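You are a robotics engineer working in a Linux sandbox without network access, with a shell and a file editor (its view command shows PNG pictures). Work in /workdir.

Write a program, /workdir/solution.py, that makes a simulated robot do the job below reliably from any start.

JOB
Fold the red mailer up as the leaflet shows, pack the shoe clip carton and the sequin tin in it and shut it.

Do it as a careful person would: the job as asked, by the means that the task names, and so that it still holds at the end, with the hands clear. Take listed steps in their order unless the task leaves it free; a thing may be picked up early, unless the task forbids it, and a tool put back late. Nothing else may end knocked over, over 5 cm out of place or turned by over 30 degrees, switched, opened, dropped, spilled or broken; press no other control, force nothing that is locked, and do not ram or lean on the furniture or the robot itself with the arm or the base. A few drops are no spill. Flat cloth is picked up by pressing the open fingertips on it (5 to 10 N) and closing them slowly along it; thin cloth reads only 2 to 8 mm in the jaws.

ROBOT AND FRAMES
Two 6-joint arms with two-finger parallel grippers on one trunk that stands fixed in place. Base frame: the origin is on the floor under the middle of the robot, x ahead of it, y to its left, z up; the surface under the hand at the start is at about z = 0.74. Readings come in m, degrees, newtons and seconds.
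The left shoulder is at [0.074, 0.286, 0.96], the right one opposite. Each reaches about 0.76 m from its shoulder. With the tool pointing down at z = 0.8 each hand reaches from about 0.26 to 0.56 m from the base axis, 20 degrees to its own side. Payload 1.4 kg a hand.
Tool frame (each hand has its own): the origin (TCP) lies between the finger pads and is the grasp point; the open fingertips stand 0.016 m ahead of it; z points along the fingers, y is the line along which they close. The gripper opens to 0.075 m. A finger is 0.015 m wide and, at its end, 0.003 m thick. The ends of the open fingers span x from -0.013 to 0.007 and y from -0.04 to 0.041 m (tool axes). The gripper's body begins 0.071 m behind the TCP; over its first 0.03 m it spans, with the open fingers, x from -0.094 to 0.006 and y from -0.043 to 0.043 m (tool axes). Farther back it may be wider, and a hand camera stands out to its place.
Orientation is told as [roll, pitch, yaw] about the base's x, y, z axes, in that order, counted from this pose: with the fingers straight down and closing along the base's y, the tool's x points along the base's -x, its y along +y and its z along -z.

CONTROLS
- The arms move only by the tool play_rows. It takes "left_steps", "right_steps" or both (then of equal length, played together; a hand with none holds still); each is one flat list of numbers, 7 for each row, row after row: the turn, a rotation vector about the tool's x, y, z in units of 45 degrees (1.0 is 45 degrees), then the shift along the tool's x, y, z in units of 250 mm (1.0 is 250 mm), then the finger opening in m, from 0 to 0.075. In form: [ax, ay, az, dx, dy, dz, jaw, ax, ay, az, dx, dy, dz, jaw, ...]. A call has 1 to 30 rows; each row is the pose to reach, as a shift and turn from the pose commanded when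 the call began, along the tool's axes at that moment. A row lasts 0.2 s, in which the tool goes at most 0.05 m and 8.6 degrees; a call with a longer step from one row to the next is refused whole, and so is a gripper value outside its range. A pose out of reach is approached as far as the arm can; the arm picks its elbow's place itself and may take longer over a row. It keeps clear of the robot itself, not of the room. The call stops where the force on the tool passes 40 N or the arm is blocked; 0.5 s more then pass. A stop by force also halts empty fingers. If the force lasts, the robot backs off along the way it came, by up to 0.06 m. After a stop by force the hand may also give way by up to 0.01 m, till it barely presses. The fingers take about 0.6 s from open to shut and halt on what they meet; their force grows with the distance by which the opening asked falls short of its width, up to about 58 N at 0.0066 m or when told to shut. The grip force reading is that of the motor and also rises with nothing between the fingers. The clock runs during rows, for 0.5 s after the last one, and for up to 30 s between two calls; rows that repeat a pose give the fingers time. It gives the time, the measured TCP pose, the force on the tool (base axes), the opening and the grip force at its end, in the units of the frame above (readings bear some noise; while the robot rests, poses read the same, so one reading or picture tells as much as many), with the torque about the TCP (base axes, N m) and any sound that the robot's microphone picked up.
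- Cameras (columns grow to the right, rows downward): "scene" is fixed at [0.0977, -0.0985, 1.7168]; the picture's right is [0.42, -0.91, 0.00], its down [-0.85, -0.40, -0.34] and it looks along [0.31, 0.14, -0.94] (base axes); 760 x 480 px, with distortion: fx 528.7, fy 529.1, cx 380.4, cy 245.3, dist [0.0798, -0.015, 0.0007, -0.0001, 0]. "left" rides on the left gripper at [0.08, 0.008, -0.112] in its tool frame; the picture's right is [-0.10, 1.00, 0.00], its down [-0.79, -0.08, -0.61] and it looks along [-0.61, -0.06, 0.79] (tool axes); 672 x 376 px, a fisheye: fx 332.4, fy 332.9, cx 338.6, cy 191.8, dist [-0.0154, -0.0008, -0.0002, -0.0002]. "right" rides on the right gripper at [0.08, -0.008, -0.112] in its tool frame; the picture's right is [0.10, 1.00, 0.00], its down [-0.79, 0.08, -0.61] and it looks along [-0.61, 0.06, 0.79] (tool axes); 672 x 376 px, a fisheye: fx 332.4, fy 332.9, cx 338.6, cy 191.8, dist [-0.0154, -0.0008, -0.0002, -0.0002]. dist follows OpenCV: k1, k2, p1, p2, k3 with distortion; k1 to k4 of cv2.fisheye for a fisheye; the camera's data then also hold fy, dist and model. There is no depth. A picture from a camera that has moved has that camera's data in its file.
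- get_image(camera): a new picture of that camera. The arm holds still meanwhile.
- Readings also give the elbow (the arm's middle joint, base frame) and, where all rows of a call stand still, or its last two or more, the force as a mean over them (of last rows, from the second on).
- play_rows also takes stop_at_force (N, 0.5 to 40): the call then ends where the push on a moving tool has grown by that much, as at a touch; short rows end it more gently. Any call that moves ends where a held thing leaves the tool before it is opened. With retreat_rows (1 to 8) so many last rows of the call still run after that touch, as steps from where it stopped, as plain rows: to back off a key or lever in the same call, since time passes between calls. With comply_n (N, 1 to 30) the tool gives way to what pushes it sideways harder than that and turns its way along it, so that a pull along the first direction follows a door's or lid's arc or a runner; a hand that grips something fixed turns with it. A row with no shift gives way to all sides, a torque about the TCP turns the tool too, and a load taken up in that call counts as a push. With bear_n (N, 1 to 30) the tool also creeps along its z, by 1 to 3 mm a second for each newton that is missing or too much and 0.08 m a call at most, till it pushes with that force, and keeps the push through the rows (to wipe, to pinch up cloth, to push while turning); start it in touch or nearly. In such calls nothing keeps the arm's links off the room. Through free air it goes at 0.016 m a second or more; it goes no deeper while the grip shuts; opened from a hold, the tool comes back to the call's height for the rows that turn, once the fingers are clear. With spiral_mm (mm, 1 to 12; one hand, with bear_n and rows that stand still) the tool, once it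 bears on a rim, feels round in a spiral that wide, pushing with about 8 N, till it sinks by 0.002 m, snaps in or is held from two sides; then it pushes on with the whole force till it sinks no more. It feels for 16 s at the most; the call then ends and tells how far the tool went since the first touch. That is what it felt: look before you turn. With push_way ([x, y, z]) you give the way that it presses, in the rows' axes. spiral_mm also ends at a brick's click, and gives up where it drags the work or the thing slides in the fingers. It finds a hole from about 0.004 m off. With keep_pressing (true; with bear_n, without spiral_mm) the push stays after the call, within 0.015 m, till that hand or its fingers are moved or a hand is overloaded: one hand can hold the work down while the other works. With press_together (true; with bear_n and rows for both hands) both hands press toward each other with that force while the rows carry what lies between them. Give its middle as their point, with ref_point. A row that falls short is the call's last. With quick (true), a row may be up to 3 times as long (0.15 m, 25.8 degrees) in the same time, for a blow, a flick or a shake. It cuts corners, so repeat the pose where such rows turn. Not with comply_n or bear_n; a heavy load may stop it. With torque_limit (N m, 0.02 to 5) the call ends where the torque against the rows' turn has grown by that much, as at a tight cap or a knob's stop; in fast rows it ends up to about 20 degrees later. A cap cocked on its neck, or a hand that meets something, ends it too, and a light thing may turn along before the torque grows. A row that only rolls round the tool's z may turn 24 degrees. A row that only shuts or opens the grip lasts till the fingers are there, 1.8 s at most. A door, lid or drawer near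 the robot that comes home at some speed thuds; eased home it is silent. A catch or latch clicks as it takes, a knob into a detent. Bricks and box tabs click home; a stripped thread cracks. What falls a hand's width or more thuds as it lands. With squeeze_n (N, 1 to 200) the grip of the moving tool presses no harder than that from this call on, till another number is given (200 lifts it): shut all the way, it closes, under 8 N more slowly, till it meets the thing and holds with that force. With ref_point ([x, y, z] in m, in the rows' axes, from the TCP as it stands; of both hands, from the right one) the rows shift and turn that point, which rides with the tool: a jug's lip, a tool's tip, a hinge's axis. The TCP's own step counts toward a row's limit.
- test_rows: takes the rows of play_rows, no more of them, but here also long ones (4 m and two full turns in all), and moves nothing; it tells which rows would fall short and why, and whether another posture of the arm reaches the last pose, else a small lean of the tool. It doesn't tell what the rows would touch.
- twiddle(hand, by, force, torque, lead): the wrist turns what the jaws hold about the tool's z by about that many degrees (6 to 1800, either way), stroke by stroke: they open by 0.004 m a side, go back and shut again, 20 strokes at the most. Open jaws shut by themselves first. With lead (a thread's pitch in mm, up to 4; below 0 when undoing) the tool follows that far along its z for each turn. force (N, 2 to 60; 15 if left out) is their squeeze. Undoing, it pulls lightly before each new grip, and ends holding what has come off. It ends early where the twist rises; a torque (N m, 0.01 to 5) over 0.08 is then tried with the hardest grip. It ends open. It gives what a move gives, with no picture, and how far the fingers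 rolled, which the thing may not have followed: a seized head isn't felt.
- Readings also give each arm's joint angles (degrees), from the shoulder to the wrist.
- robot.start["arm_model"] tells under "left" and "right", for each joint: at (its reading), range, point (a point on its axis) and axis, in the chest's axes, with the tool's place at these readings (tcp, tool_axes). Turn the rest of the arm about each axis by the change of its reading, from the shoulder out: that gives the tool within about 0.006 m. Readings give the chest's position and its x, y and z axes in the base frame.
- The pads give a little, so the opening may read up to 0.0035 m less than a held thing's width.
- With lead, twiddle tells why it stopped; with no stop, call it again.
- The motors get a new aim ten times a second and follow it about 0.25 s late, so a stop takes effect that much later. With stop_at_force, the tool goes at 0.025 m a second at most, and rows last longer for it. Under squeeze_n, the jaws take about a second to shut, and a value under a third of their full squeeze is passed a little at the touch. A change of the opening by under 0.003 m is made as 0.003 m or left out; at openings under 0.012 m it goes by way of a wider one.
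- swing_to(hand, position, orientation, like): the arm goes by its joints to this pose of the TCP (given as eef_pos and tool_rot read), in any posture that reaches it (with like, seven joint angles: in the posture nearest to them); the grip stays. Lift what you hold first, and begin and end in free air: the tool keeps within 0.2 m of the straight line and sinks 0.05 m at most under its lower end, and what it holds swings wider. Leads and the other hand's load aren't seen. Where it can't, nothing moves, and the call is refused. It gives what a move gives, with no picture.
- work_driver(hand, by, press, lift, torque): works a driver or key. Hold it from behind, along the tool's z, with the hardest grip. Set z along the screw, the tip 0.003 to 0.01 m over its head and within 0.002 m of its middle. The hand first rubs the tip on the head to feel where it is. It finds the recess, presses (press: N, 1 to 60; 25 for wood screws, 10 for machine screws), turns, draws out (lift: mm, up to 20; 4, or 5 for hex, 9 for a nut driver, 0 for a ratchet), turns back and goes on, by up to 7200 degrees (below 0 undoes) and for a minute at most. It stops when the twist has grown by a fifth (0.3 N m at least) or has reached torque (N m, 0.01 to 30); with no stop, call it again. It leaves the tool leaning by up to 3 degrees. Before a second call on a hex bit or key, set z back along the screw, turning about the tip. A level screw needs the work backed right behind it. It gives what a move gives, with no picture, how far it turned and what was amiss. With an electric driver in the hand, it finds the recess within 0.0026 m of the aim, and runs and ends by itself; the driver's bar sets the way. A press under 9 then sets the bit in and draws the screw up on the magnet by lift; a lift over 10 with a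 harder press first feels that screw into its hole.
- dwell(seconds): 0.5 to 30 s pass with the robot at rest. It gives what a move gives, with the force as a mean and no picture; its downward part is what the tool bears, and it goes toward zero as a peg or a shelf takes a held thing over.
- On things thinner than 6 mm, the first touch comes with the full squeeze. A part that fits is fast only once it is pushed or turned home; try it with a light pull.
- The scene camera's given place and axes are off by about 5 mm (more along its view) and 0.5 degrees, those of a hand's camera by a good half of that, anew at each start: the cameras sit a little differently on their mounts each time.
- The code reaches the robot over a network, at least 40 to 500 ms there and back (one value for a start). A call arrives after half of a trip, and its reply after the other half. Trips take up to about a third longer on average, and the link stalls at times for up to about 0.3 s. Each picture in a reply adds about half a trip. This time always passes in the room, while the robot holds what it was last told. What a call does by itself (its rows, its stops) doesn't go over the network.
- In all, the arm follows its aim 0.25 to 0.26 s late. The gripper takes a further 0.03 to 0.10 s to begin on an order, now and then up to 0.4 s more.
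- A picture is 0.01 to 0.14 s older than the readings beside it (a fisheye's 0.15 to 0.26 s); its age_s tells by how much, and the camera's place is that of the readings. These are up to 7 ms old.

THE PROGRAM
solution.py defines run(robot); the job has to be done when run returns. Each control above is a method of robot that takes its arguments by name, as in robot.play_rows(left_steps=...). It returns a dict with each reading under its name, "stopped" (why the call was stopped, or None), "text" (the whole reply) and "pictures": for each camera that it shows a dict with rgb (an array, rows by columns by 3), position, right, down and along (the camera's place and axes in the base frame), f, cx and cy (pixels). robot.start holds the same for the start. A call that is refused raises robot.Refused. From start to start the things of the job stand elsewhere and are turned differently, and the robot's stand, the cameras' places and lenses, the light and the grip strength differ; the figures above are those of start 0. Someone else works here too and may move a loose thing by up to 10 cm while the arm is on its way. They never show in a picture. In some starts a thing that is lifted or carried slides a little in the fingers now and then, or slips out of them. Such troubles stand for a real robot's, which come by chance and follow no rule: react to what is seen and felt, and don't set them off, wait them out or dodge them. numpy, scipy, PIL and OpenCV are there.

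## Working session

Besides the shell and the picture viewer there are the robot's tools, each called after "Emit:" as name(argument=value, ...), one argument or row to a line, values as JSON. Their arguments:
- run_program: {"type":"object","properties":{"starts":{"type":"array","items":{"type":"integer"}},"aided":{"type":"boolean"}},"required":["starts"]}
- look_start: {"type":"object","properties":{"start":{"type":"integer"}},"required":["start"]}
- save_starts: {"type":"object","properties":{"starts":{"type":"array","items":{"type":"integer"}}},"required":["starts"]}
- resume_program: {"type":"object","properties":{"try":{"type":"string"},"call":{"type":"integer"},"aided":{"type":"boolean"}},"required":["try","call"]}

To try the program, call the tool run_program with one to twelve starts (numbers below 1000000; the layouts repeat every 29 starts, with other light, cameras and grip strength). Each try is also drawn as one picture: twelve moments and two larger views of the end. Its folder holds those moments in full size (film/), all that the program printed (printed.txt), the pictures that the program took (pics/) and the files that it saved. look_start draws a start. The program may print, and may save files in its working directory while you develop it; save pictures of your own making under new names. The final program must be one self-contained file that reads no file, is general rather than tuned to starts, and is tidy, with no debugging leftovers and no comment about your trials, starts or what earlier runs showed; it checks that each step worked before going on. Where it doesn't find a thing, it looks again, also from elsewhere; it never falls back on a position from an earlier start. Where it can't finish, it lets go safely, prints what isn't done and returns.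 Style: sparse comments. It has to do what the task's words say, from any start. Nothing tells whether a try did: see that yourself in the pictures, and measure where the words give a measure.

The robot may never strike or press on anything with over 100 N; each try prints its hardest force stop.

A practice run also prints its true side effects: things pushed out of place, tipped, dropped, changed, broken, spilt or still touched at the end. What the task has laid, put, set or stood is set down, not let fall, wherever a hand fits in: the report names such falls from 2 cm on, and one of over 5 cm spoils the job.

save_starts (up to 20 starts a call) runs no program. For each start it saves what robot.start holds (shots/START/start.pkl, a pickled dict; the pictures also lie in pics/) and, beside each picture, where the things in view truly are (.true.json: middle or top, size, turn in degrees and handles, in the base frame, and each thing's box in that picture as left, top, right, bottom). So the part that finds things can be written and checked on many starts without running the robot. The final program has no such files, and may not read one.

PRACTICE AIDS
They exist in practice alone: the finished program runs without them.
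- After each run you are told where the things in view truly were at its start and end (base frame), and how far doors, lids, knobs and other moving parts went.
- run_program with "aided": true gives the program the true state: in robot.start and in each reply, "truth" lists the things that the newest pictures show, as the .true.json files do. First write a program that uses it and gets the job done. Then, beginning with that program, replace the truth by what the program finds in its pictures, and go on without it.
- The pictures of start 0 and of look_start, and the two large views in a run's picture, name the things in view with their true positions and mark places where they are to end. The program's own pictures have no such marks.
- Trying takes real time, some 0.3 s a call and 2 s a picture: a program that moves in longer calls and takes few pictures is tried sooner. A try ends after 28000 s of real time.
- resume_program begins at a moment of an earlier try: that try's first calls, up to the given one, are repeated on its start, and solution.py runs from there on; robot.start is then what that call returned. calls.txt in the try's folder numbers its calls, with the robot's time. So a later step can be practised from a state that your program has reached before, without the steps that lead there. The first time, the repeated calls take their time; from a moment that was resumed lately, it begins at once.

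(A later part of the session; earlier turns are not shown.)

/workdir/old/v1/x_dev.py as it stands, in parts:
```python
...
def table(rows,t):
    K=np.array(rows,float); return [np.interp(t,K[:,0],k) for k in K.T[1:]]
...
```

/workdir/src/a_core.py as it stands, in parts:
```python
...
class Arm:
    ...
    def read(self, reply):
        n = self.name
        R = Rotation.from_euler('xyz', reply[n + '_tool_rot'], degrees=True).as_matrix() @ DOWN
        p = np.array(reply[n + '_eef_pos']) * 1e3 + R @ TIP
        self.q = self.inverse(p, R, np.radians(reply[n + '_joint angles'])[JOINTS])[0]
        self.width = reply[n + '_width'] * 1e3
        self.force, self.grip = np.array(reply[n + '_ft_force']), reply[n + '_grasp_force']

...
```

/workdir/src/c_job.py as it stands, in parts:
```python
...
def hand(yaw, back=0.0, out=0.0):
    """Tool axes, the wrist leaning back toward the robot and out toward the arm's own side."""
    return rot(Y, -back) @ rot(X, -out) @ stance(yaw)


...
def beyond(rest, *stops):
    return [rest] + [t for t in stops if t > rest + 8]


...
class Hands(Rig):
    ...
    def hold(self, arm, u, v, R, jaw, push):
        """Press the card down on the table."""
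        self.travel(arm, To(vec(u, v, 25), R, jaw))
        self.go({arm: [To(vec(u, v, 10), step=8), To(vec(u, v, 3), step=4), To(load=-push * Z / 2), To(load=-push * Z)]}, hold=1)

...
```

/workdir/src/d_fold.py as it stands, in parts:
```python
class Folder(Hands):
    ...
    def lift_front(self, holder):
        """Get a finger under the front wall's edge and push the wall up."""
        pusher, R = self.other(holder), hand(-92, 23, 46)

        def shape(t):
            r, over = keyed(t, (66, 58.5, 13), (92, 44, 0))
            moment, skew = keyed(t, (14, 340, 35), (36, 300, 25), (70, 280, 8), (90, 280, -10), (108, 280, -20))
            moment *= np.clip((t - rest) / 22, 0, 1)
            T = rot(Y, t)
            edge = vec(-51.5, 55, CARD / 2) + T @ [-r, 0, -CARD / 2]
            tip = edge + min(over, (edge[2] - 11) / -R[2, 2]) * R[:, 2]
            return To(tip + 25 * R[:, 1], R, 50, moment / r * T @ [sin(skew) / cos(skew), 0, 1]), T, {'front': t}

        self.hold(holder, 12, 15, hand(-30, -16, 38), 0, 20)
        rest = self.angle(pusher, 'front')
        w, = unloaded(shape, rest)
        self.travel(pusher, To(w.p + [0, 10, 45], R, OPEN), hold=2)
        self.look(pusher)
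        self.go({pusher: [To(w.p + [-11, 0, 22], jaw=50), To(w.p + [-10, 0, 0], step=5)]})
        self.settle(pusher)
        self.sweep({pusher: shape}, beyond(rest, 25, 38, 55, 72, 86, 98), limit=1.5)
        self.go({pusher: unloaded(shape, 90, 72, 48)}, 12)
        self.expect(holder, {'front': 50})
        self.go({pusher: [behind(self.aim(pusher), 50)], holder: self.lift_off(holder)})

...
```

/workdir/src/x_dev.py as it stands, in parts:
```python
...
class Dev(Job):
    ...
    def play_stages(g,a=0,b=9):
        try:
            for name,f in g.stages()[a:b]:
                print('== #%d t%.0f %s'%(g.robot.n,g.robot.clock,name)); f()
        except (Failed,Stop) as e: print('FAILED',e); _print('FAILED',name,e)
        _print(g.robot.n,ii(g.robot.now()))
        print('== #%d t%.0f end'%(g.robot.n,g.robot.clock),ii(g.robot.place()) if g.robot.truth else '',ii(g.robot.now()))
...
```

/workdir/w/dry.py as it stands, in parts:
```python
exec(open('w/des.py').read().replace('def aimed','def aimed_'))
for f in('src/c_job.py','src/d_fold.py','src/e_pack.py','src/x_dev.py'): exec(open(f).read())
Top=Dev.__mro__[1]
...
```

```bash
cd /workdir; cat src/c_job.py; cat src/x_dev.py
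```

```text
# Work on the mailer is written for the left arm in the mailer's own axes (u, v, height above
# the table) and mirrored for the right arm, so v always grows toward the arm's own side.
BLANK_PLACE = np.array([394.0, 0, 17])
FRONT_PLACE = np.array([434.0, 15, 3])
BACK_PLACE = np.array([421.0, 0, 11])
BOX_PLACE = np.array([432.0, 0, 0])
SIDE_PLACES = BOX_PLACE, BOX_PLACE + 42 * Y
CLOSING_PLACE = np.array([412.0, 0, 25])
VANTAGES = [(340, 240, 10), (410, 330, 0), (350, 150, 18), (330, 400, 18)]
WIDTHS = {'carton': 47, 'tin': 52}
EAR_IN = 68


def vec(*parts):
    return np.array(parts, float)


def sin(degrees):
    return np.sin(np.radians(degrees))


def cos(degrees):
    return np.cos(np.radians(degrees))


def keyed(t, *rows):
    rows = np.array(rows, float)
    return [np.interp(t, rows[:, 0], column) for column in rows.T[1:]]


def hand(yaw, back=0.0, out=0.0):
    """Tool axes, the wrist leaning back toward the robot and out toward the arm's own side."""
    return rot(Y, -back) @ rot(X, -out) @ stance(yaw)


def rod(lean, bearing):
    return stance(bearing - 90, lean, bearing)


def slant(T, sweep, toe):
    """A way in from the side, swept toward the crease of a panel with the axes T and toed in toward it."""
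    return T @ [-cos(toe) * sin(sweep), -cos(toe) * cos(sweep), sin(toe)]


def behind(w, by):
    return To(w.p - by * w.R[:, 2], w.R, w.jaw)


def unloaded(shape, *stops):
    return [To(w.p, w.R, w.jaw, 0 * Z) for w in (shape(t)[0] for t in stops)]


def beyond(rest, *stops):
    return [rest] + [t for t in stops if t > rest + 8]


def outside(name, point, angles):
    """A point on the outer face of a panel, and the panel's axes (normal last, pointing inward)."""
    T, t = unfold((0, 0, 0), [angles.get(crease, 0) for crease in CREASES])[name]
    return T @ [*point, -CARD / 2] + t - TABLE * Z, T


def against(name, point, R, angles, moment):
    """Shut fingers on the outside of a panel, turning it about its crease."""
    panel = PANELS[name]
    p, T = outside(name, point, angles)
    f = np.linspace(0, 1, 60)[:, None, None]
    skin = np.concatenate([(h[:4] * (1 - f) + h[4:8] * f).reshape(-1, 3) for h in hand_hulls(p, R, 0, 1)[3:]])
    skin = (skin - p) @ T + [*point, 0]
    over = (skin @ panel.normals.T < (panel.outline * panel.normals).sum(1)).all(1)
    lever = np.linalg.norm(np.cross(panel.axis, [*point, 0] - panel.pivot))
    return To(p - T[:, 2] * skin[over, 2].max(), R, 0, moment / lever * T[:, 2]), T, angles


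class Hands(Rig):
    """Moves in the mailer's axes."""

    def __init__(self, robot):
        super().__init__(robot)
        self.belief = Belief(self.arms)
        self.spots = {}
        self.stops = 0

    def other(self, arm):
        return self.arms[arm is self.left]

    def axes(self, arm):
        return rot(Z, self.belief.place[2]) * [1, arm.side, 1]

    def world(self, arm, w):
        B, origin = self.axes(arm), np.r_[self.belief.place[:2], TABLE]
        return To(None if w.p is None else origin + B @ w.p, None if w.R is None else B @ w.R * [1, arm.side, 1], w.jaw,
                  None if w.load is None else np.r_[B @ w.load[:3], arm.side * B @ w.load[3:]], w.step)

    def aim(self, arm):
        B, origin = self.axes(arm), np.r_[self.belief.place[:2], TABLE]
        return To(B.T @ (arm.aim[0] - origin), B.T @ arm.aim[1] * [1, arm.side, 1])

    def fixed(self, arm, p, R, jaw=None):
        """A waypoint that is tied to the table, not to the mailer (mirrored all the same)."""
        turn = self.axes(arm).T * [1, arm.side, 1]
        return To(turn @ p - self.axes(arm).T @ [*self.belief.place[:2], 0], turn @ R, jaw)

    def crease(self, arm, name):
        return CREASES.index(name.replace('left', arm.name) if arm else name)

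    def angle(self, arm, name):
        return self.belief.angles[self.crease(arm, name)]

    def expect(self, arm, angles, spread=3.0):
        for name, angle in angles.items():
            self.belief.reset([self.belief.ANGLES.start + self.crease(arm, name)], angle, spread)

    def demand(self, condition, trouble):
        if not condition:
            raise Failed(trouble)

    def go(self, paths, step=30.0, hold=0, sliding=False, **options):
        """Where card is meant to slide between the fingers, the stop that this may cause is no failure."""
        paths = {arm: [self.world(arm, w) for w in path] for arm, path in paths.items()}
        whole = self.move(paths, step, hold, **options)
        self.stops += not whole
        self.demand(whole or sliding, 'a move was cut short')

    def room(self, arm, postures, jaws):
        """For each posture, the least gap between the arm and everything else."""
        other = self.other(arm)
        read = np.array([arm.balls(q, jaw) for q, jaw in zip(postures, jaws)])
        P = np.array([arm.balls(q, jaw, True) for q, jaw in zip(postures, jaws)])
        x, y, z = np.moveaxis(P, -1, 0)
        beside = cdist(read.reshape(-1, 3), other.balls(other.q, other.width)) - BALLS[:, 5]
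        trunk = read[..., 0] - np.where(np.abs(read[..., 1]) < 140, 184, 170) + 999 * (BALLS[:, 0] == 3)
        gaps = [z - TABLE, trunk, beside.min(1).reshape(x.shape) - 10,
                np.maximum(z - TABLE - 260, 665 - x), np.max([z - TABLE - 100, 400 + y, 490 - x], 0)]
        for name, (R, t) in unfold(self.belief.place, self.belief.angles).items():
            panel, local = PANELS[name], (P - t) @ R
            beyond = (local @ panel.normals.T - (panel.outline * panel.normals).sum(1)).max(-1)
            gaps.append(np.hypot(beyond.clip(0), local[..., 2]) - CARD / 2)
        for spot in self.spots.values():
            gaps.append(np.maximum(np.hypot(x - spot[0], y - spot[1]) - 45, z - TABLE - 20))
        return (np.min(gaps, 0) - BALLS[:, 5]).min(1)

    def route(self, arm, goal, jaw):
        """Postures and openings that lead to a goal with room to spare."""
        ends, jaws = (arm.q, goal), (arm.jaw, jaw)
        tight, tips = self.room(arm, ends, jaws), [arm.pose(q) for q in ends]
        random, best = np.random.default_rng(0), (-np.inf,)
        for attempt in range(150):
            size = min(attempt, 25) * 6
            stops = [ends[0]]
            for q, (p, R) in zip(ends, tips):
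                shift = random.uniform([-0.5, -0.3, 0, 0], [0.5, 1, 1, 0.7]) * size
                via = arm.solve(p + shift[:3] * [1, arm.side, 1] - shift[3] * R[:, 2], R, q)[0]
                stops.append(via + random.normal(0, size / 1000, 6) * (attempt % 2))
            stops = np.clip(stops + [goal], arm.limits[:, 0] + 0.05, arm.limits[:, 1] - 0.05)
            legs = [np.linspace(a, b, int(np.ceil((np.abs(b - a) / [0.05, 0.05, 0.05, 0.1, 0.1, 0.12]).max())) + 1)[1:]
                    for a, b in zip(stops, stops[1:])]
            path = np.concatenate(legs + [[goal]])
            openings = np.where(np.arange(len(path)) < len(legs[0]) + len(legs[1]) // 2, *jaws)
            far = cdist([arm.forward(q)[0] for q in path], [arm.forward(q)[0] for q in ends])
            spare = (self.room(arm, path, openings) - (tight - 2 + far / 5).min(1).clip(None, 24)).min()
            best = max(best, (spare, -attempt, path, openings))
            if best[0] > -attempt / 20:
                break
        self.demand(best[0] > -12, 'no free way for the %s arm' % arm.name)
        return best[2:]

    def travel(self, arm, w, hold=0):
        if arm.adrift or np.linalg.norm(arm.pose()[0] - arm.aim[0]) > 15:
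            self.anchor(arm)
        w = self.world(arm, w)
        goal, miss = arm.solve(w.p, w.R, HOME)
        self.demand(miss < 25, 'a place is out of the %s arm\'s reach' % arm.name)
        path = [To(*arm.pose(q), jaw) for q, jaw in zip(*self.route(arm, goal, arm.jaw if w.jaw is None else w.jaw))]
        arm.slack = arm.usual
        self.demand(self.move({arm: path}, 36, hold), 'a move was cut short')

    def hold(self, arm, u, v, R, jaw, push):
        """Press the card down on the table."""
        self.travel(arm, To(vec(u, v, 25), R, jaw))
        self.go({arm: [To(vec(u, v, 10), step=8), To(vec(u, v, 3), step=4), To(load=-push * Z / 2), To(load=-push * Z)]}, hold=1)

    def lift_off(self, arm, height=20.0):
        """Waypoints that take a hand up from where it presses."""
        p = self.aim(arm).p
        return [To(load=0 * Z), To(p + 8 * Z, step=8), To(p + height * Z)]

    def park(self, *arms):
        for arm in arms or self.arms:
            self.travel(arm, self.fixed(arm, vec(390, 265, 135), hand(-10, 8, 24), 0), hold=1)

    def withdraw(self):
        """Let go and draw the hands back, the one that holds the mailer down last."""
        for arm in sorted(self.arms, key=lambda arm: -arm.load[2]):
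            p, R = arm.pose()
            if arm.load.any() or self.room(arm, [arm.q], [arm.width])[0] < 15:
                jaw = min(arm.width + 20, OPEN) if arm.width > 1.2 else 0
                self.move({arm: [To(p, R, load=0 * Z), To(jaw=jaw), To(), To(), To(p - 45 * R[:, 2] + 8 * Z)]}, 12)
            self.anchor(arm)

    def recover(self, failure):
        print('Backing off: %s.' % failure)
        self.withdraw()

    def shoot(self, arm):
        """A picture from a hand's camera or, for None, from the scene camera."""
        name = arm.name if arm else 'scene'
        view = View(self.robot.get_image(camera=name)['pictures'][name], arm)
        self.belief.prepare(view)
        return view

    def see(self, arms, doubtful):
        doubtful = [CREASES[self.crease(arms[0], name)] for name in doubtful]
        return self.belief.fit([self.shoot(arm) for arm in arms], doubtful)

    def look(self, *arms, doubtful=()):
        before = self.belief.place.copy()
        self.demand(self.see(arms, doubtful), 'the mailer does not look as it should')
        self.demand(np.abs((self.belief.place - before) * [1, 1, 3]).max() < 35, 'the mailer has moved')

    def inspect(self, arm, doubtful=()):
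        """Look at the mailer from both sides and, where it does not fit, once more from higher up."""
        cameras = arm, self.other(arm), None
        self.park(*cameras[:2])
        if not self.see(cameras, doubtful):
            for other in self.arms:
                self.travel(other, self.fixed(other, vec(340, 220, 230), hand(-25, 10, 15), 0), hold=1)
            self.demand(self.see(cameras, [*doubtful, 'front', 'back', 'lid']), 'the mailer cannot be made out')

    def repeat(self, step, arm, done, doubtful=(), tries=3):
        """Do a step until the pictures show that it has worked."""
        self.stops = 0
        for _ in range(tries):
            if done():
                return
            try:
                step(arm)
            except Failed as failure:
                self.recover(failure)
            self.inspect(arm, doubtful)
        self.demand(done(), 'it did not work in %d tries' % tries)

    def shut(self, arm, squeeze):
        self.go({arm: [To(jaw=0)]}, hold=5, squeeze_n=squeeze)
        for _ in range(4):
            width = arm.width
            self.wait()
            if width - arm.width < 0.5:
                break
        return arm.width

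    def sweep(self, shapes, stops, limit=2.0, **options):
        """Follow panels round their creases; what the fingertips lag behind is made up by a harder push."""
        extra = {arm: np.zeros(3) for arm in shapes}
        for start, end in zip(stops, stops[1:]):
            paths = {arm: [] for arm in shapes}
            for arm, shape in shapes.items():
                for t in np.linspace(start, end, int(abs(end - start) // 8) + 2)[1:]:
                    w, T, _ = shape(t)
                    w.load[:3] += T @ extra[arm]
                    paths[arm].append(w)
            self.go(paths, 10, **options)
            for arm, shape in shapes.items():
                extra[arm] = np.clip(extra[arm] + 0.7 * (self.axes(arm) @ shape(end)[1]).T @ arm.lacking(), -limit, limit)

    def prise(self, arm, crease, way, length, R, push):
        """Pin the card at a crease with one finger, catch the flap's edge with the other and roll the hand to lift it."""
        def rolled(angle, width):
            T = rot(np.cross(way, Z), angle)
            half = width / 2 * T @ way
            pin = vec(*crease, CARD + 6 * abs(R[2, 0])) - np.clip(width - length, 0, 5) * way
            return To(pin + half, T @ R, load=np.r_[-push * Z, np.cross(half, push * Z) * (1 if angle > 0 else 0.2)])

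        wide, push = min(length + 11, OPEN), push * 0.87 ** self.stops
        w = rolled(-2, wide)
        self.travel(arm, To(w.p + 45 * Z, w.R, OPEN))
        self.go({arm: [To(w.p + 30 * Z, step=12)]}, hold=2)
        self.look(arm)
        self.go({arm: [To(w.p + 7 * Z, w.R, wide)]}, 6)
        self.settle(arm)
        self.go({arm: [To(w.p, step=4), w]}, hold=1)
        self.go({arm: [To(rolled(-2, length + 5).p, jaw=length - 7)]}, hold=5, squeeze_n=26)
        for angles in [7], [14], [21, 28, 35]:
            self.go({arm: [rolled(angle, max(arm.width + 3, length)) for angle in angles]}, 5)
        self.wait(3)
        w = rolled(35, length)
        self.go({arm: [To(load=w.load / 4), To(jaw=min(length + 4, OPEN), load=0 * Z), To(),
                       To(w.p - 15 * w.R[:, 2], step=8), To(w.p - 15 * w.R[:, 2] + 20 * Z)]})


import re, pickle, os, sys, time, copy
np.set_printoptions(precision=1, suppress=True, linewidth=220)
def ab(n): return ''.join(w[0] for w in n.split()) if ' ' in n else n[:2].replace('li','lid')
def ang(base=None,**k):
    a=np.zeros(16) if base is None else np.array(base,float)
    for n,v in k.items(): a[[ab(c) for c in CREASES].index(n)]=v
    return a
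def ii(p): return '[%s]'%' '.join('%d'%round(x) for x in p)
TRUE={n:'red mailer '+(n+' wall' if n in('front','back') or n.endswith(('outer','inner')) else n.replace('top','wall top').replace('wing','lid wing').replace('tuck','tuck flap')) for n in CREASES}
_print=print
def print(*a,**k):
    if 'Dry' in globals() or 'samples' in globals() or globals().get('LOUD'): return _print(*a,**k)
    with open('log.txt','a') as f: _print(*a,file=f,**k)
class Spy:
    def __init__(s,robot):
        s._r=robot; s.start=robot.start; s.Refused=robot.Refused; s.truth={}; s.fresh=[]; s.n=0; s.clock=0; s.take(robot.start); s.shots=[]; s.last=np.zeros(16); s.lastp=np.zeros(4); s.text=''
    def take(s,r):
        s.clock=r.get('clock',s.clock); s.text=r['text']
        if 'truth' in r:
            for t in r['truth']: s.truth[t['name']]=t
            s.fresh=[t['name'] for t in r['truth']]
        return r
    def __getattr__(s,k):
        def f(**a):
            s.n+=1; return s.take(getattr(s._r,k)(**a))
        return f
    def place(s):
        m=s.truth['red mailer']; return np.array([m['centre'][0]*1e3,m['centre'][1]*1e3,wrap(m['yaw']+90)])
    def item(s,n):
        for k,t in s.truth.items():
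            if k.endswith(n): return np.array([t['centre'][0]*1e3,t['centre'][1]*1e3,t.get('yaw') or 0])
    def now(s): return np.array([s.truth[TRUE[n]]['now'] if TRUE[n] in s.truth else 0 for n in CREASES])
    def news(s):
        if 'red mailer' not in s.truth: return ''
        a=s.now(); k=np.abs(a-s.last)>1.5; s.last=np.where(k,a,s.last); p=np.r_[s.place(),s.truth['red mailer'].get('tilt') or 0]
        t=' '.join('%s%.0f'%(ab(n),x) for n,x,c in zip(CREASES,a,k) if c)
        if np.abs(p-s.lastp).max()>1.5: s.lastp=p; t+=' box'+ii(p)
        return t
class Dev(Job):
    fix=True; quiet=True; keep=True
    def __init__(g,robot):
        if robot.start['clock']>0: g.restore(Spy(robot))
        else: super().__init__(Spy(robot)); g.off=None
        g.L,g.R=g.arms
    def save(g):
        rest={k:v for k,v in g.__dict__.items() if k in('spots','off')}
        pickle.dump(dict(arms=[a.__dict__ for a in g.arms],x=g.belief.x,P=g.belief.P,truth=g.robot.truth,n=g.robot.n,clock=g.robot.clock,rest=rest,locked=[a.name for a in g.locked]),open('state_%d.pkl'%g.robot.n,'wb'))
    def restore(g,spy):
        import base64; s=min((pickle.loads(base64.b64decode(t)) for t in STATES),key=lambda s:abs(s['clock']-spy.clock)+np.abs(s['arms'][0]['q']-Arm(spy.start,'left').q).sum()*99); g.robot=spy; spy.n=s['n']; spy.truth={**s['truth'],**spy.truth}; g.heard=''
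        g.left,g.right=g.arms=[Arm.__new__(Arm) for _ in 'lr']; g.spots={}; g.carried=None; g.stops=0; g.off=s.get('more',{}).get('off'); g.__dict__.update(s.get('rest',{}))
        for a,d in zip(g.arms,s['arms']): a.__dict__.update(d)
        g.locked={a for a in g.arms if a.name in s.get('locked',())}
        g.belief=Belief(g.arms); g.belief.x[:]=s['x']; g.belief.P=s['P']
        if abs(s['clock']-spy.clock)>2: print('CLOCK',s['clock'],spy.clock)
    def where(g):
        f=sys._getframe(2); o=[]
        while f and f.f_code.co_name!='run':
            if f.f_code.co_name not in('go','wait','move','look','tell','see','sweep','settle','travel','shut','shoot','<listcomp>','<genexpr>','demand'): o.append(f.f_code.co_name)
            f=f.f_back
        return o[0] if o else 'run'
    def tell(g,tag,arms=(),force=False):
        t=''; news=g.robot.news(); heard=re.sub(r'stops so far: \d+(, the hardest at \d+ N)?','',g.heard[getattr(g,'told',0) if len(g.heard)>=getattr(g,'told',0) else 0:]).strip()[:130]
        for a in arms:
            e=g.axes(a).T@(a.pose()[0]-a.aim[0]); t+=' %s%se%s'%(a.name[0],ii(g.aim(a).p),ii(e))+(' MISS%.0f'%a.miss if getattr(a,'miss',0)>1 else '')+(' w%.1f'%a.width if abs(a.width-a.jaw)>2 else '')+(' F%.0f'%F if (F:=np.linalg.norm(eval((re.findall(a.name+r'_ft_force: (.*)',g.robot.text) or ['0'])[0])))>24 else '')
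            force|=F>30 or np.abs(e).max()>9 or getattr(a,'miss',0)>1
        g.save()
        if news or heard or force or not g.quiet: print('#%d %s%s | %s %s'%(g.robot.n,tag,t,news,heard))
        g.told=len(g.heard)
        if hasattr(g,'watch') and np.abs(g.robot.place()-g.watch[0]).max()>g.watch[1]: del g.watch; raise Stop('box moved')
    def move(g,paths,*a,**k):
        ok=super().move(paths,*a,**k); g.tell(g.where(),list(paths)); return ok
    def wait(g,s=.5): super().wait(s); g.tell('wait')
    def shoot(g,arm):
        v=super().shoot(arm); b=g.belief
        g.robot.shots.append(dict(n=g.robot.n,name=arm.name if arm else 'scene',where=g.where(),x=b.x.copy(),P=b.P.copy(),arms=[(a.q,a.lead,a.width) for a in g.arms],loads=[a.load for a in g.arms],truth=copy.deepcopy(g.robot.truth),fresh=g.robot.fresh,now=g.robot.now()))
        pickle.dump(g.robot.shots,open('shots.pkl','wb')); spot=v.spot
        def told(name,*a):
            r=spot(name,*a); t=g.robot.item(name)
            print('#%d %s spot %s %s %.2f %s err%s'%(g.robot.n,g.where(),arm.name[0] if arm else 's',name,r[0],ii(r[1:]),'' if t is None else ii(np.r_[r[1:3]-t[:2],wrap(2*(r[3]-t[2]))/2*(name!='tin')]))); return r
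        v.spot=told; return v
    def compare(g,tag,ok=True):
        b=g.belief
        if 'red mailer' not in g.robot.truth: g.tell(tag+ii(b.place)+ii(b.angles),force=True); return ok
        off=b.place-g.robot.place(); da=b.angles-g.robot.now(); jump=0*off if g.off is None else off-g.off
        bad=np.abs(jump*[1,1,2]).max()>7 or not ok; wrong=(np.abs(da)>np.where([n.endswith(('top','inner')) for n in CREASES],25,10))
        g.tell('%s %s off%s %s'%(tag,'' if ok else 'NOFIT',off,' '.join('%s%+.0f'%(ab(n),d) for n,d in zip(CREASES,da) if abs(d)>4))+(' WRONG' if bad or wrong.any() else ''),force=True)
        if g.fix and g.off is not None:
            if bad: b.reset(b.PLACE,g.robot.place()+g.off,[2,2,1])
            for i in np.nonzero(wrong)[0]: b.reset([b.ANGLES.start+i],g.robot.now()[i],2)
            ok=True
        if not bad: g.off=off
        g.save(); return ok
    def see(g,arms,doubtful):
        t=time.process_time(); n=len(g.robot.shots); ok=super().see(arms,doubtful)
        for s in g.robot.shots[n:]: s['group']=n; s['doubtful']=[CREASES[g.crease(arms[0],name)] for name in doubtful]
        pickle.dump(g.robot.shots,open('shots.pkl','wb'))
        return g.compare('%s see%.2f t%.0f'%(g.where(),g.belief.share,time.process_time()-t),ok)
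    def calibrate(g,*a):
        super().calibrate(*a); g.off=None; g.compare('calibrated '+str([a.errors[:6] for a in g.arms]).replace('array',''))
    def demand(g,c,t):
        if not c: print('#%d DEMAND %s:'%(g.robot.n,g.where()),t,g.robot.text[-150:] if 'short' in t else '')
        if not c and getattr(g,'strict',False): raise Stop(t)
        super().demand(c,t)
    def play_stages(g,a=0,b=9):
        try:
            for name,f in g.stages()[a:b]:
                print('== #%d t%.0f %s'%(g.robot.n,g.robot.clock,name)); f()
        except (Failed,Stop) as e: print('FAILED',e); _print('FAILED',name,e)
        _print(g.robot.n,ii(g.robot.now()))
        print('== #%d t%.0f end'%(g.robot.n,g.robot.clock),ii(g.robot.place()) if g.robot.truth else '',ii(g.robot.now()))
class Stop(Exception): pass
```

```bash
cd /workdir; nproc; for d in runs/089_start*; do echo $d; grep -E "lift_front|repeat see|inspect see" $d/log.txt | head -22 | cut -c1-170 | grep -E "lift_front" | tail -6; done
```

```text
2
runs/089_start0
#113 lift_front r[-72 45 38]e[-2 1 0] | fr36 
#114 lift_front r[-60 45 51]e[-9 1 -6] | fr43 
#115 lift_front r[-44 47 57]e[-1 -2 2] | fr71 
#116 lift_front r[-33 52 57]e[3 -7 4] | fr91 
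#117 lift_front r[-24 54 55]e[7 -5 7] | fr108 
#118 lift_front r[-65 45 46]e[-1 0 -1] | fr54 
runs/089_start1
#114 lift_front r[-72 45 38]e[3 1 1] | fr40 
#115 lift_front r[-60 45 51]e[5 0 3] | fr59 
#116 lift_front r[-44 47 57]e[-2 -2 0] | fr68 
#117 lift_front r[-33 52 57]e[1 -6 4] | fr89 
#118 lift_front r[-18 47 64]e[2 1 1] | fr108 box[390 -3 14 0] stopped in row 2 (left hand): the force on the tool passed its limit at 40 N (the readings are from after th
#118 DEMAND lift_front: a move was cut short n row 2 (left hand): the force on the tool passed its limit at 40 N (the readings are from after the stop); the commanded pos
runs/089_start12
#137 lift_front r[-72 45 38]e[-3 2 -1] | fr33 
#138 lift_front r[-60 45 51]e[-12 2 -10] | fr38 
#139 lift_front r[-44 47 57]e[-18 0 -7] | fr50 
#140 lift_front r[-33 52 57]e[3 -6 3] | fr91 
#141 lift_front r[-24 54 55]e[5 -7 5] | fr105 
#142 lift_front r[-65 45 46]e[-2 0 0] | fr52 
runs/089_start16
#118 lift_front r[-72 45 38]e[-3 3 -3] | fr33 
#119 lift_front r[-60 45 51]e[-8 3 -6] | fr43 
#120 lift_front r[-44 47 57]e[0 -1 -1] | fr71 
#121 lift_front r[-33 52 57]e[0 -5 3] | fr87 
#122 lift_front r[-24 54 55]e[6 -4 6] | fr107 
#123 lift_front r[-65 45 46]e[1 0 1] | fr54 
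runs/089_start2
#117 lift_front r[-72 45 38]e[-3 1 -2] | fr33 
#118 lift_front r[-60 45 51]e[-7 1 -5] | fr44 
#119 lift_front r[-44 47 57]e[5 -2 4] | fr79 
#120 lift_front r[-33 52 57]e[6 -7 6] | fr94 
#121 lift_front r[-24 54 55]e[5 -6 7] | fr104 
#122 lift_front r[-65 45 46]e[-1 1 -1] | fr52 
runs/089_start21
#134 lift_front r[-72 45 38]e[-1 0 1] | fr36 
#135 lift_front r[-60 45 51]e[-8 0 -5] | fr44 
#136 lift_front r[-44 47 57]e[-7 -2 0] | fr64 
#137 lift_front r[-33 52 57]e[2 -8 5] | fr90 
#138 lift_front r[-24 54 55]e[4 -9 6] | fr103 
#139 lift_front r[-65 45 46]e[-1 1 -1] | fr52 
runs/089_start26
#116 lift_front r[-72 45 38]e[6 1 3] | fr44 
#117 lift_front r[-60 45 51]e[10 1 3] | fr63 box[397 -6 19 0] 
#118 lift_front r[-44 47 57]e[0 0 -1] | fr70 
#119 lift_front r[-33 52 57]e[8 0 7] | fr96 
#120 lift_front r[-24 54 55]e[10 -1 9] | fr109 
#121 lift_front r[-65 45 46]e[0 0 -1] | fr56 
runs/089_start7
#134 lift_front r[-72 45 38]e[0 0 0] | fr37 
#135 lift_front r[-60 45 51]e[-3 0 -3] | fr49 
#136 lift_front r[-44 47 57]e[-2 -2 0] | fr68 
#137 lift_front r[-33 52 57]e[0 -6 4] | fr86 
#138 lift_front r[-24 54 55]e[4 -4 6] | fr103 
#139 lift_front r[-65 45 46]e[-3 0 -2] | fr52 
```

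```bash
cd /workdir; cat src/a_core.py
```

```text
from contextlib import suppress
from functools import partial

import cv2
import numpy as np
from scipy.ndimage import map_coordinates
from scipy.spatial.distance import cdist
from scipy.spatial.transform import Rotation

# Millimetres, newtons and degrees throughout; only joint vectors are in radians.
X, Y, Z = np.eye(3)
TABLE = 740.0
DOWN = np.diag([-1.0, 1.0, -1.0])
TIP = np.array([0.0, 0.0, 16.0])
OPEN = 75.0
JOINTS = [0, 1, 3, 4, 5, 6]
STIFFNESS = np.array([80e3, 80e3, 80e3, 10e3, 10e3, 10e3])
LAG = np.array([0, 0, 0, 0.4, 0.4, 0.4])
SLACK = np.radians([[0.38, 1.2, 0.72, 0.77, 0.85, 0.65], [0.38, 1.7, 0.9, 0.82, 1.15, 0.67]])
PLAY = np.radians([0.16, 0.12, 0, 0, 0.1, 0.04])
FLEX = np.radians([0, 0.07, 0, 0.33, 0.2, 0]) / 1e3
MOUNT = {'left': ([80.1, 7.8, -127.6], [-28.45, -31.37, 91.77]),
         'right': ([79.9, -7.8, -127.6], [-30.57, -27.72, 81.09])}
HOME = np.radians([30, 40, 90, 40, 80, 0])


def make_balls():
    """An arm as rows of: link (hand, wrist, wrist, forearm), centre, side of the jaws it rides on, radius."""
    rods = [(0, (-3, -33, -86), (-3, 33, -86), 0, 10), (0, (-84, -33, -86), (-84, 33, -86), 0, 10),
            (0, (-44, 0, -115), (-44, 0, -170), 0, 29), (0, (82, 2, -137), (82, 10, -137), 0, 16),
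            (0, (0, 0, -132), (70, 6, -132), 0, 9), (1, (1, 5, 35), (42, 6, 31), 0, 34),
            (2, (79, -2, -85), (78, 0, -55), 0, 26), (2, (5, -11, -5), (-20, 22, 20), 0, 38),
            (2, (0, 0, 0), (63, 10, -15), 0, 18), (3, (17, -30, 45), (230, 10, 15), 0, 30)]
    for s in (-1, 1):
        rods += [(0, (2, s, -3), (0, 14 * s, -70), s, 4), (0, (-2, s, -4), (-70, 12 * s, -62), s, 4),
                 (0, (-10, 4 * s, -22), (-35, 14 * s, -66), s, 5), (0, (-4, 34 * s, -86), (-84, 34 * s, -86), 0, 10)]
    return np.array([(link, *p, s, r) for link, a, b, s, r in rods
                     for p in np.linspace(a, b, int(np.linalg.norm(np.subtract(a, b)) / max(r, 10)) + 2)])


BALLS = make_balls()


class Failed(Exception):
    pass


def spin(axis, angle):
    x, y, z = axis
    c, s = np.cos(angle), np.sin(angle)
    k = 1 - c
    return np.array([[c + x * x * k, x * y * k - z * s, x * z * k + y * s],
                     [x * y * k + z * s, c + y * y * k, y * z * k - x * s],
                     [x * z * k - y * s, y * z * k + x * s, c + z * z * k]])


def rot(axis, degrees):
    return spin(axis, np.radians(degrees))


def exp(degrees):
    angle = np.linalg.norm(degrees)
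    return rot(np.asarray(degrees) / angle, angle) if angle > 1e-10 else np.eye(3)


def log(R):
    w = np.array([R[2, 1] - R[1, 2], R[0, 2] - R[2, 0], R[1, 0] - R[0, 1]]) / 2
    s, c = np.linalg.norm(w), (np.trace(R) - 1) / 2
    if c < -0.9:
        return Rotation.from_matrix(R).as_rotvec(degrees=True)
    return np.degrees(w * np.arctan2(s, c) / s if s > 1e-12 else w)


def wrap(degrees):
    return (degrees + 180) % 360 - 180


def stance(yaw=0.0, lean=0.0, toward=0.0):
    """Tool axes: fingers down, turned by yaw, the wrist leaning toward a bearing."""
    a = np.radians(toward)
    return rot([-np.sin(a), np.cos(a), 0], lean) @ rot(Z, yaw) @ DOWN


def aimed(way, across):
    """Tool axes: fingers along way, closing as nearly as may be along across."""
    y = across - (across @ way) * way
    y /= np.linalg.norm(y)
    return np.c_[np.cross(y, way), y, way]


class Arm:
    """Kinematics of the fingertips.

    errors: joint offsets (6), shift (3) and tilt (2) of the stand, camera mount (6), local rest (6).
    """

    def __init__(self, start, name):
        model = start['arm_model'][name]
        chest = np.array(start['chest position'])
        self.name, self.side = name, 1 if name == 'left' else -1
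        self.zero = np.radians(model['at'])[JOINTS]
        self.limits = np.radians(model['range'])[JOINTS]
        self.points = (np.array(model['point'])[JOINTS] + chest) * 1e3
        axes = np.array(model['axis'])[JOINTS]
        self.axes = axes / np.linalg.norm(axes, axis=1)[:, None]
        self.tool = Rotation.from_matrix(np.array(model['tool_axes']).T).as_matrix()
        self.tip = (np.array(model['tcp']) + chest) * 1e3 + self.tool @ TIP
        self.errors = np.zeros(23)
        self.slack = self.usual = SLACK
        self.lead = np.zeros(6)
        self.load = np.zeros(6)
        self.read(start)
        self.sent = self.q.copy()
        self.adrift = True
        self.aim = self.pose()
        self.jaw = min(self.width, OPEN)

    def read(self, reply):
        n = self.name
        R = Rotation.from_euler('xyz', reply[n + '_tool_rot'], degrees=True).as_matrix() @ DOWN
        p = np.array(reply[n + '_eef_pos']) * 1e3 + R @ TIP
        self.q = self.inverse(p, R, np.radians(reply[n + '_joint angles'])[JOINTS])[0]
        self.width = reply[n + '_width'] * 1e3
        self.force, self.grip = np.array(reply[n + '_ft_force']), reply[n + '_grasp_force']

    def forward(self, q):
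        R, t = np.eye(3), np.zeros(3)
        axes, points = np.empty((6, 3)), np.empty((6, 3))
        for i in range(6):
            axes[i], points[i] = R @ self.axes[i], R @ self.points[i] + t
            R = R @ spin(self.axes[i], q[i] - self.zero[i])
            t = points[i] - R @ self.points[i]
        return R @ self.tip + t, R @ self.tool, axes, points

    def torques(self, q, load):
        p, _, axes, points = self.forward(q)
        return np.cross(axes, p - points) @ load[:3] + axes @ load[3:]

    def burden(self, q):
        """How the joints' friction grows with the weight that they bear."""
        p, R, axes, points = self.forward(q)
        centre = p - 130 * R[:, 2]
        return np.array([1, 0.15 + abs(np.cross(axes[1], points[2] + points[3] + centre - 3 * points[1])[2]) / 1100,
                         1, 1, 0.75 + abs(np.cross(axes[4], centre - points[4])[2]) / 130, 1])

    def band(self, q):
        """How far each joint's command has to run ahead of it."""
        return self.lead * np.where(self.lead > 0, *self.slack) * self.burden(q)

    def lacking(self):
        """The push that would take the fingertips the rest of the way to their aim."""
        J = np.array([self.torques(self.q, np.r_[e, 0, 0, 0]) for e in np.eye(3)])
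        return np.linalg.solve(J / STIFFNESS @ J.T, self.aim[0] - self.pose()[0])

    def inverse(self, p, R, q, margin=-0.05, offset=0.0):
        low, high = self.limits[:, 0] + margin, self.limits[:, 1] - margin
        for _ in range(40):
            at, turn, axes, points = self.forward(q + offset)
            miss = np.r_[p - at, 100 * np.radians(log(R @ turn.T))]
            if miss @ miss < 1e-4:
                break
            J = np.vstack([np.cross(axes, at - points).T, 100 * axes.T])
            pull = J.T @ miss
            J[:, ((q <= low) & (pull < 0)) | ((q >= high) & (pull > 0))] = 0
            step = np.linalg.solve(J.T @ J + 10 * np.eye(6), J.T @ miss)
            if np.abs(step).max() < 1e-5:
                break
            q = np.clip(q + step * min(1, 0.4 / np.abs(step).max()), low, high)
        return q, np.linalg.norm(miss)

    def offset(self, q, errors):
        p, R, axes, points = self.forward(q)
        weight = 14 * np.cross(axes, p - 130 * R[:, 2] - points)[:, 2]
        return np.radians(errors[:6]) - FLEX * (weight + np.cross(axes, p - points) @ self.load[:3] + axes @ self.load[3:])

    def pose(self, q=None, errors=None):
        """Where the fingertips truly are."""
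        q = self.q - PLAY * self.lead if q is None else q
        e = self.errors if errors is None else errors
        p, R = self.forward(q + self.offset(q, e))[:2]
        tilt = exp([e[9], e[10], 0])
        return self.points[0] + tilt @ (p - self.points[0]) + e[6:9] + e[17:20], exp(e[20:]) @ tilt @ R

    def solve(self, p, R, q):
        e = self.errors
        tilt = exp([e[9], e[10], 0])
        p = self.points[0] + tilt.T @ (p - self.points[0] - e[6:9] - e[17:20])
        return self.inverse(p, tilt.T @ exp(e[20:]).T @ R, q, 0.045, self.offset(q, e))

    def balls(self, q, jaw, true=False):
        p, R, axes, points = self.forward(q + self.offset(q, self.errors) * true)
        s, d = self.side, (points[3] - points[2]) / np.linalg.norm(points[3] - points[2])
        frames = np.array([R * [1, s, 1]] + [np.c_[x, y, z] for x, y, z in (
            (s * axes[4], np.cross(axes[4], R[:, 2]), -R[:, 2]),
            (s * axes[4], s * axes[3], s * np.cross(axes[4], axes[3])), (d, s * axes[3], np.cross(d, axes[3])))])
        link = BALLS[:, 0].astype(int)
        local = BALLS[:, 1:4] + BALLS[:, 4:5] * jaw / 2 * Y
        origins = np.array([p, *points[[5, 3, 2]]]) + (self.pose(q)[0] - p) * true
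        return np.einsum('nij,nj->ni', frames[link], local) + origins[link]

    def camera(self, p, R, errors):
        place, turn = MOUNT[self.name]
        return p + R @ (place + errors[11:14]), R @ exp(errors[14:17]) @ exp(turn)


class To:
    """A waypoint of the fingertips; what is left out stays. load is a push, or a push and a moment."""

    def __init__(self, p=None, R=None, jaw=None, load=None, step=None):
        self.p, self.R, self.jaw, self.step = p, R, jaw, step
        self.load = None if load is None else np.r_[load, np.zeros(6)][:6]


class Rig:
    def __init__(self, robot):
        self.robot = robot
        self.left, self.right = self.arms = [Arm(robot.start, n) for n in ('left', 'right')]
        self.heard = ''

    def note(self, reply):
        for arm in self.arms:
            arm.read(reply)
        self.heard += ' '.join(line for line in reply['text'].split('\n')
                               if not line.startswith(('clock', 'left_', 'right_', 'chest', 'left joints', 'right joints')))
        return reply

    def wait(self, seconds=0.5):
        self.note(self.robot.dwell(seconds=seconds))

    def anchor(self, arm):
        """Make the commanded pose known again, in free air."""
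        q = arm.q
        p, R = arm.forward(q)[:2]
        try:
            self.note(self.robot.swing_to(
                hand=arm.name, position=((p - R @ TIP) / 1e3).tolist(),
                orientation=Rotation.from_matrix(R @ DOWN).as_euler('xyz', degrees=True).tolist()))
        except self.robot.Refused:
            return
        arm.sent, arm.adrift = q, False
        arm.lead, arm.load, arm.aim = np.zeros(6), np.zeros(6), arm.pose()

    def sample(self, paths, step):
        last = {arm: (*arm.aim, arm.jaw, arm.load) for arm in paths}
        rows = {arm: [] for arm in paths}
        for i in range(max(map(len, paths.values()))):
            goal, count = {}, 1
            for arm, path in paths.items():
                w = path[i] if i < len(path) else To()
                goal[arm] = [old if new is None else new
                             for old, new in zip(last[arm], (w.p, w.R, w.jaw, w.load))]
                pace = w.step or step
                far = np.linalg.norm(goal[arm][0] - last[arm][0]) / pace
                turn = np.linalg.norm(log(last[arm][1].T @ goal[arm][1])) / min(7, pace / 2)
                count = max(count, int(np.ceil(max(far, turn) - 0.05)))
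            for arm in paths:
                (p, R, _, load), (p1, R1, jaw, load1) = last[arm], goal[arm]
                w = log(R.T @ R1)
                rows[arm] += [(p + (p1 - p) * f, R @ exp(w * f), jaw, load + (load1 - load) * f)
                              for f in np.arange(1, count + 1) / count]
            last = goal
        return rows

    def move(self, paths, step=30.0, hold=0, **options):
        """Play the waypoints, leading each joint by its friction's dead band."""
        rows = self.sample(paths, step)
        at = {arm: arm.solve(*arm.aim, arm.q)[0] if arm.load.any() else arm.q for arm in paths}
        begin = dict(at)
        jaw = {arm: arm.jaw for arm in paths}
        push = {arm: arm.torques(arm.q, arm.load) / STIFFNESS for arm in paths}
        wanted, plan = {}, {arm: [] for arm in paths}
        for arm in paths:
            q, wanted[arm], arm.miss = arm.q, [], 0
            for p, R, _, arm.load in rows[arm]:
                q, miss = arm.solve(p, R, q)
                arm.miss = max(arm.miss, miss)
                wanted[arm].append(q)
        for k in range(len(rows[arm])):
            reverse = False
            for arm in paths:
                change = wanted[arm][k] - at[arm]
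                lead = np.where(np.abs(change) > 0.002, np.sign(change), arm.lead)
                reverse |= bool(np.any((lead != arm.lead)[:3] & (np.abs(change)[:3] > 0.005)))
                arm.lead = lead
            if reverse and step < 15:
                for arm in paths:
                    plan[arm].append((at[arm] + arm.band(at[arm]) + push[arm], jaw[arm]))
            for arm in paths:
                q = wanted[arm][k]
                ahead = LAG * (wanted[arm][min(k + 1, len(rows[arm]) - 1)] - q)
                at[arm] = np.where(np.abs(q - at[arm]) > 0.002, q, at[arm])
                jaw[arm], push[arm] = rows[arm][k][2], arm.torques(q, rows[arm][k][3]) / STIFFNESS
                plan[arm].append((at[arm] + arm.band(at[arm]) + arm.lead * PLAY + push[arm] + ahead, jaw[arm]))
        for arm in paths:
            plan[arm] += plan[arm][-1:] * hold
            p, R, arm.jaw, arm.load = rows[arm][-1]
            arm.aim, arm.travel = (p, R), wanted[arm][-1] - begin[arm]
        return self.play(plan, options)

    def play(self, plan, options):
        poses = {arm: [(arm.sent, arm.jaw)] for arm in plan}
        for k in range(len(next(iter(plan.values())))):
            parts = 1
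            for arm in plan:
                (p, R), (p1, R1) = (arm.forward(q)[:2] for q in (poses[arm][-1][0], plan[arm][k][0]))
                parts = max(parts, np.linalg.norm(p1 - p - (R1 - R) @ TIP) / 46, np.linalg.norm(log(R.T @ R1)) / 8)
            parts = int(np.ceil(parts))
            for arm in plan:
                q, (q1, jaw) = poses[arm][-1][0], plan[arm][k]
                q1 = np.clip(q1, arm.limits[:, 0] + 0.005, arm.limits[:, 1] - 0.005)
                poses[arm] += [(q + (q1 - q) * (i + 1) / parts, jaw) for i in range(parts)]
        for first in range(1, len(poses[arm]), 30):
            steps = {}
            for arm in plan:
                p0, R0 = arm.forward(arm.sent)[:2]
                steps[arm.name + '_steps'] = flat = []
                for arm.sent, jaw in poses[arm][first:first + 30]:
                    p, R = arm.forward(arm.sent)[:2]
                    flat += np.r_[log(R0.T @ R) / 45, R0.T @ (p - p0 - (R - R0) @ TIP) / 250, jaw / 1e3].tolist()
            reply = self.note(self.robot.play_rows(**steps, **options))
            short = [arm for arm in self.arms if reply['stopped'] or arm.name + ' hand out of reach' in reply['text']]
            for arm in short:
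                arm.sent, arm.aim, arm.adrift = arm.q.copy(), arm.pose(), True
                arm.lead, arm.load = np.zeros(6), np.zeros(6)
            if short:
                return False
        return True

    def learn(self, arm):
        """After a move through free air: adapt the dead bands to what was left over."""
        sure = (arm.travel * arm.lead > 0.002) & (arm.lead == [[1], [-1]])
        seen = np.clip((arm.sent - arm.q) * arm.lead / arm.burden(arm.q), 0.002, 0.045)
        arm.slack = arm.slack + 0.7 * (seen - arm.slack) * sure
        arm.usual = arm.usual + 0.08 * (seen - arm.usual) * sure

    def settle(self, *arms, within=1.2):
        for _ in range(3):
            arms = [arm for arm in arms if np.linalg.norm(arm.pose()[0] - arm.aim[0]) > within]
            for arm in arms:
                self.learn(arm)
            if arms:
                self.move({arm: [To()] for arm in arms}, 4)
```

```bash
cd /workdir; python - <<'E'
import re
p='src/d_fold.py'; s=open(p).read()
s=s.replace("self.hold(holder, 12, 15, hand(-30, -16, 38), 0, 20)","self.hold(holder, 12, 15, hand(-30, -16, 38), 0, 19)")
s=s.replace("beyond(rest, 25, 38, 55, 72, 86, 98)","beyond(rest, 25, 38, 55, 72, 86, 95)")
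open(p,'w').write(s)
p='src/c_job.py'; s=open(p).read()
s=s.replace('''        """Press the card down on the table."""
''','''        """Press the card down on the table."""
        push *= 0.87 ** self.stops
''')
open(p,'w').write(s)
E
cat > w/e55.py <<'E'
def run(robot):
    Dev.fix=False
    g=Dev(robot); g.play_stages()
E
./mk w/e55.py
```

```text
(no output)
```

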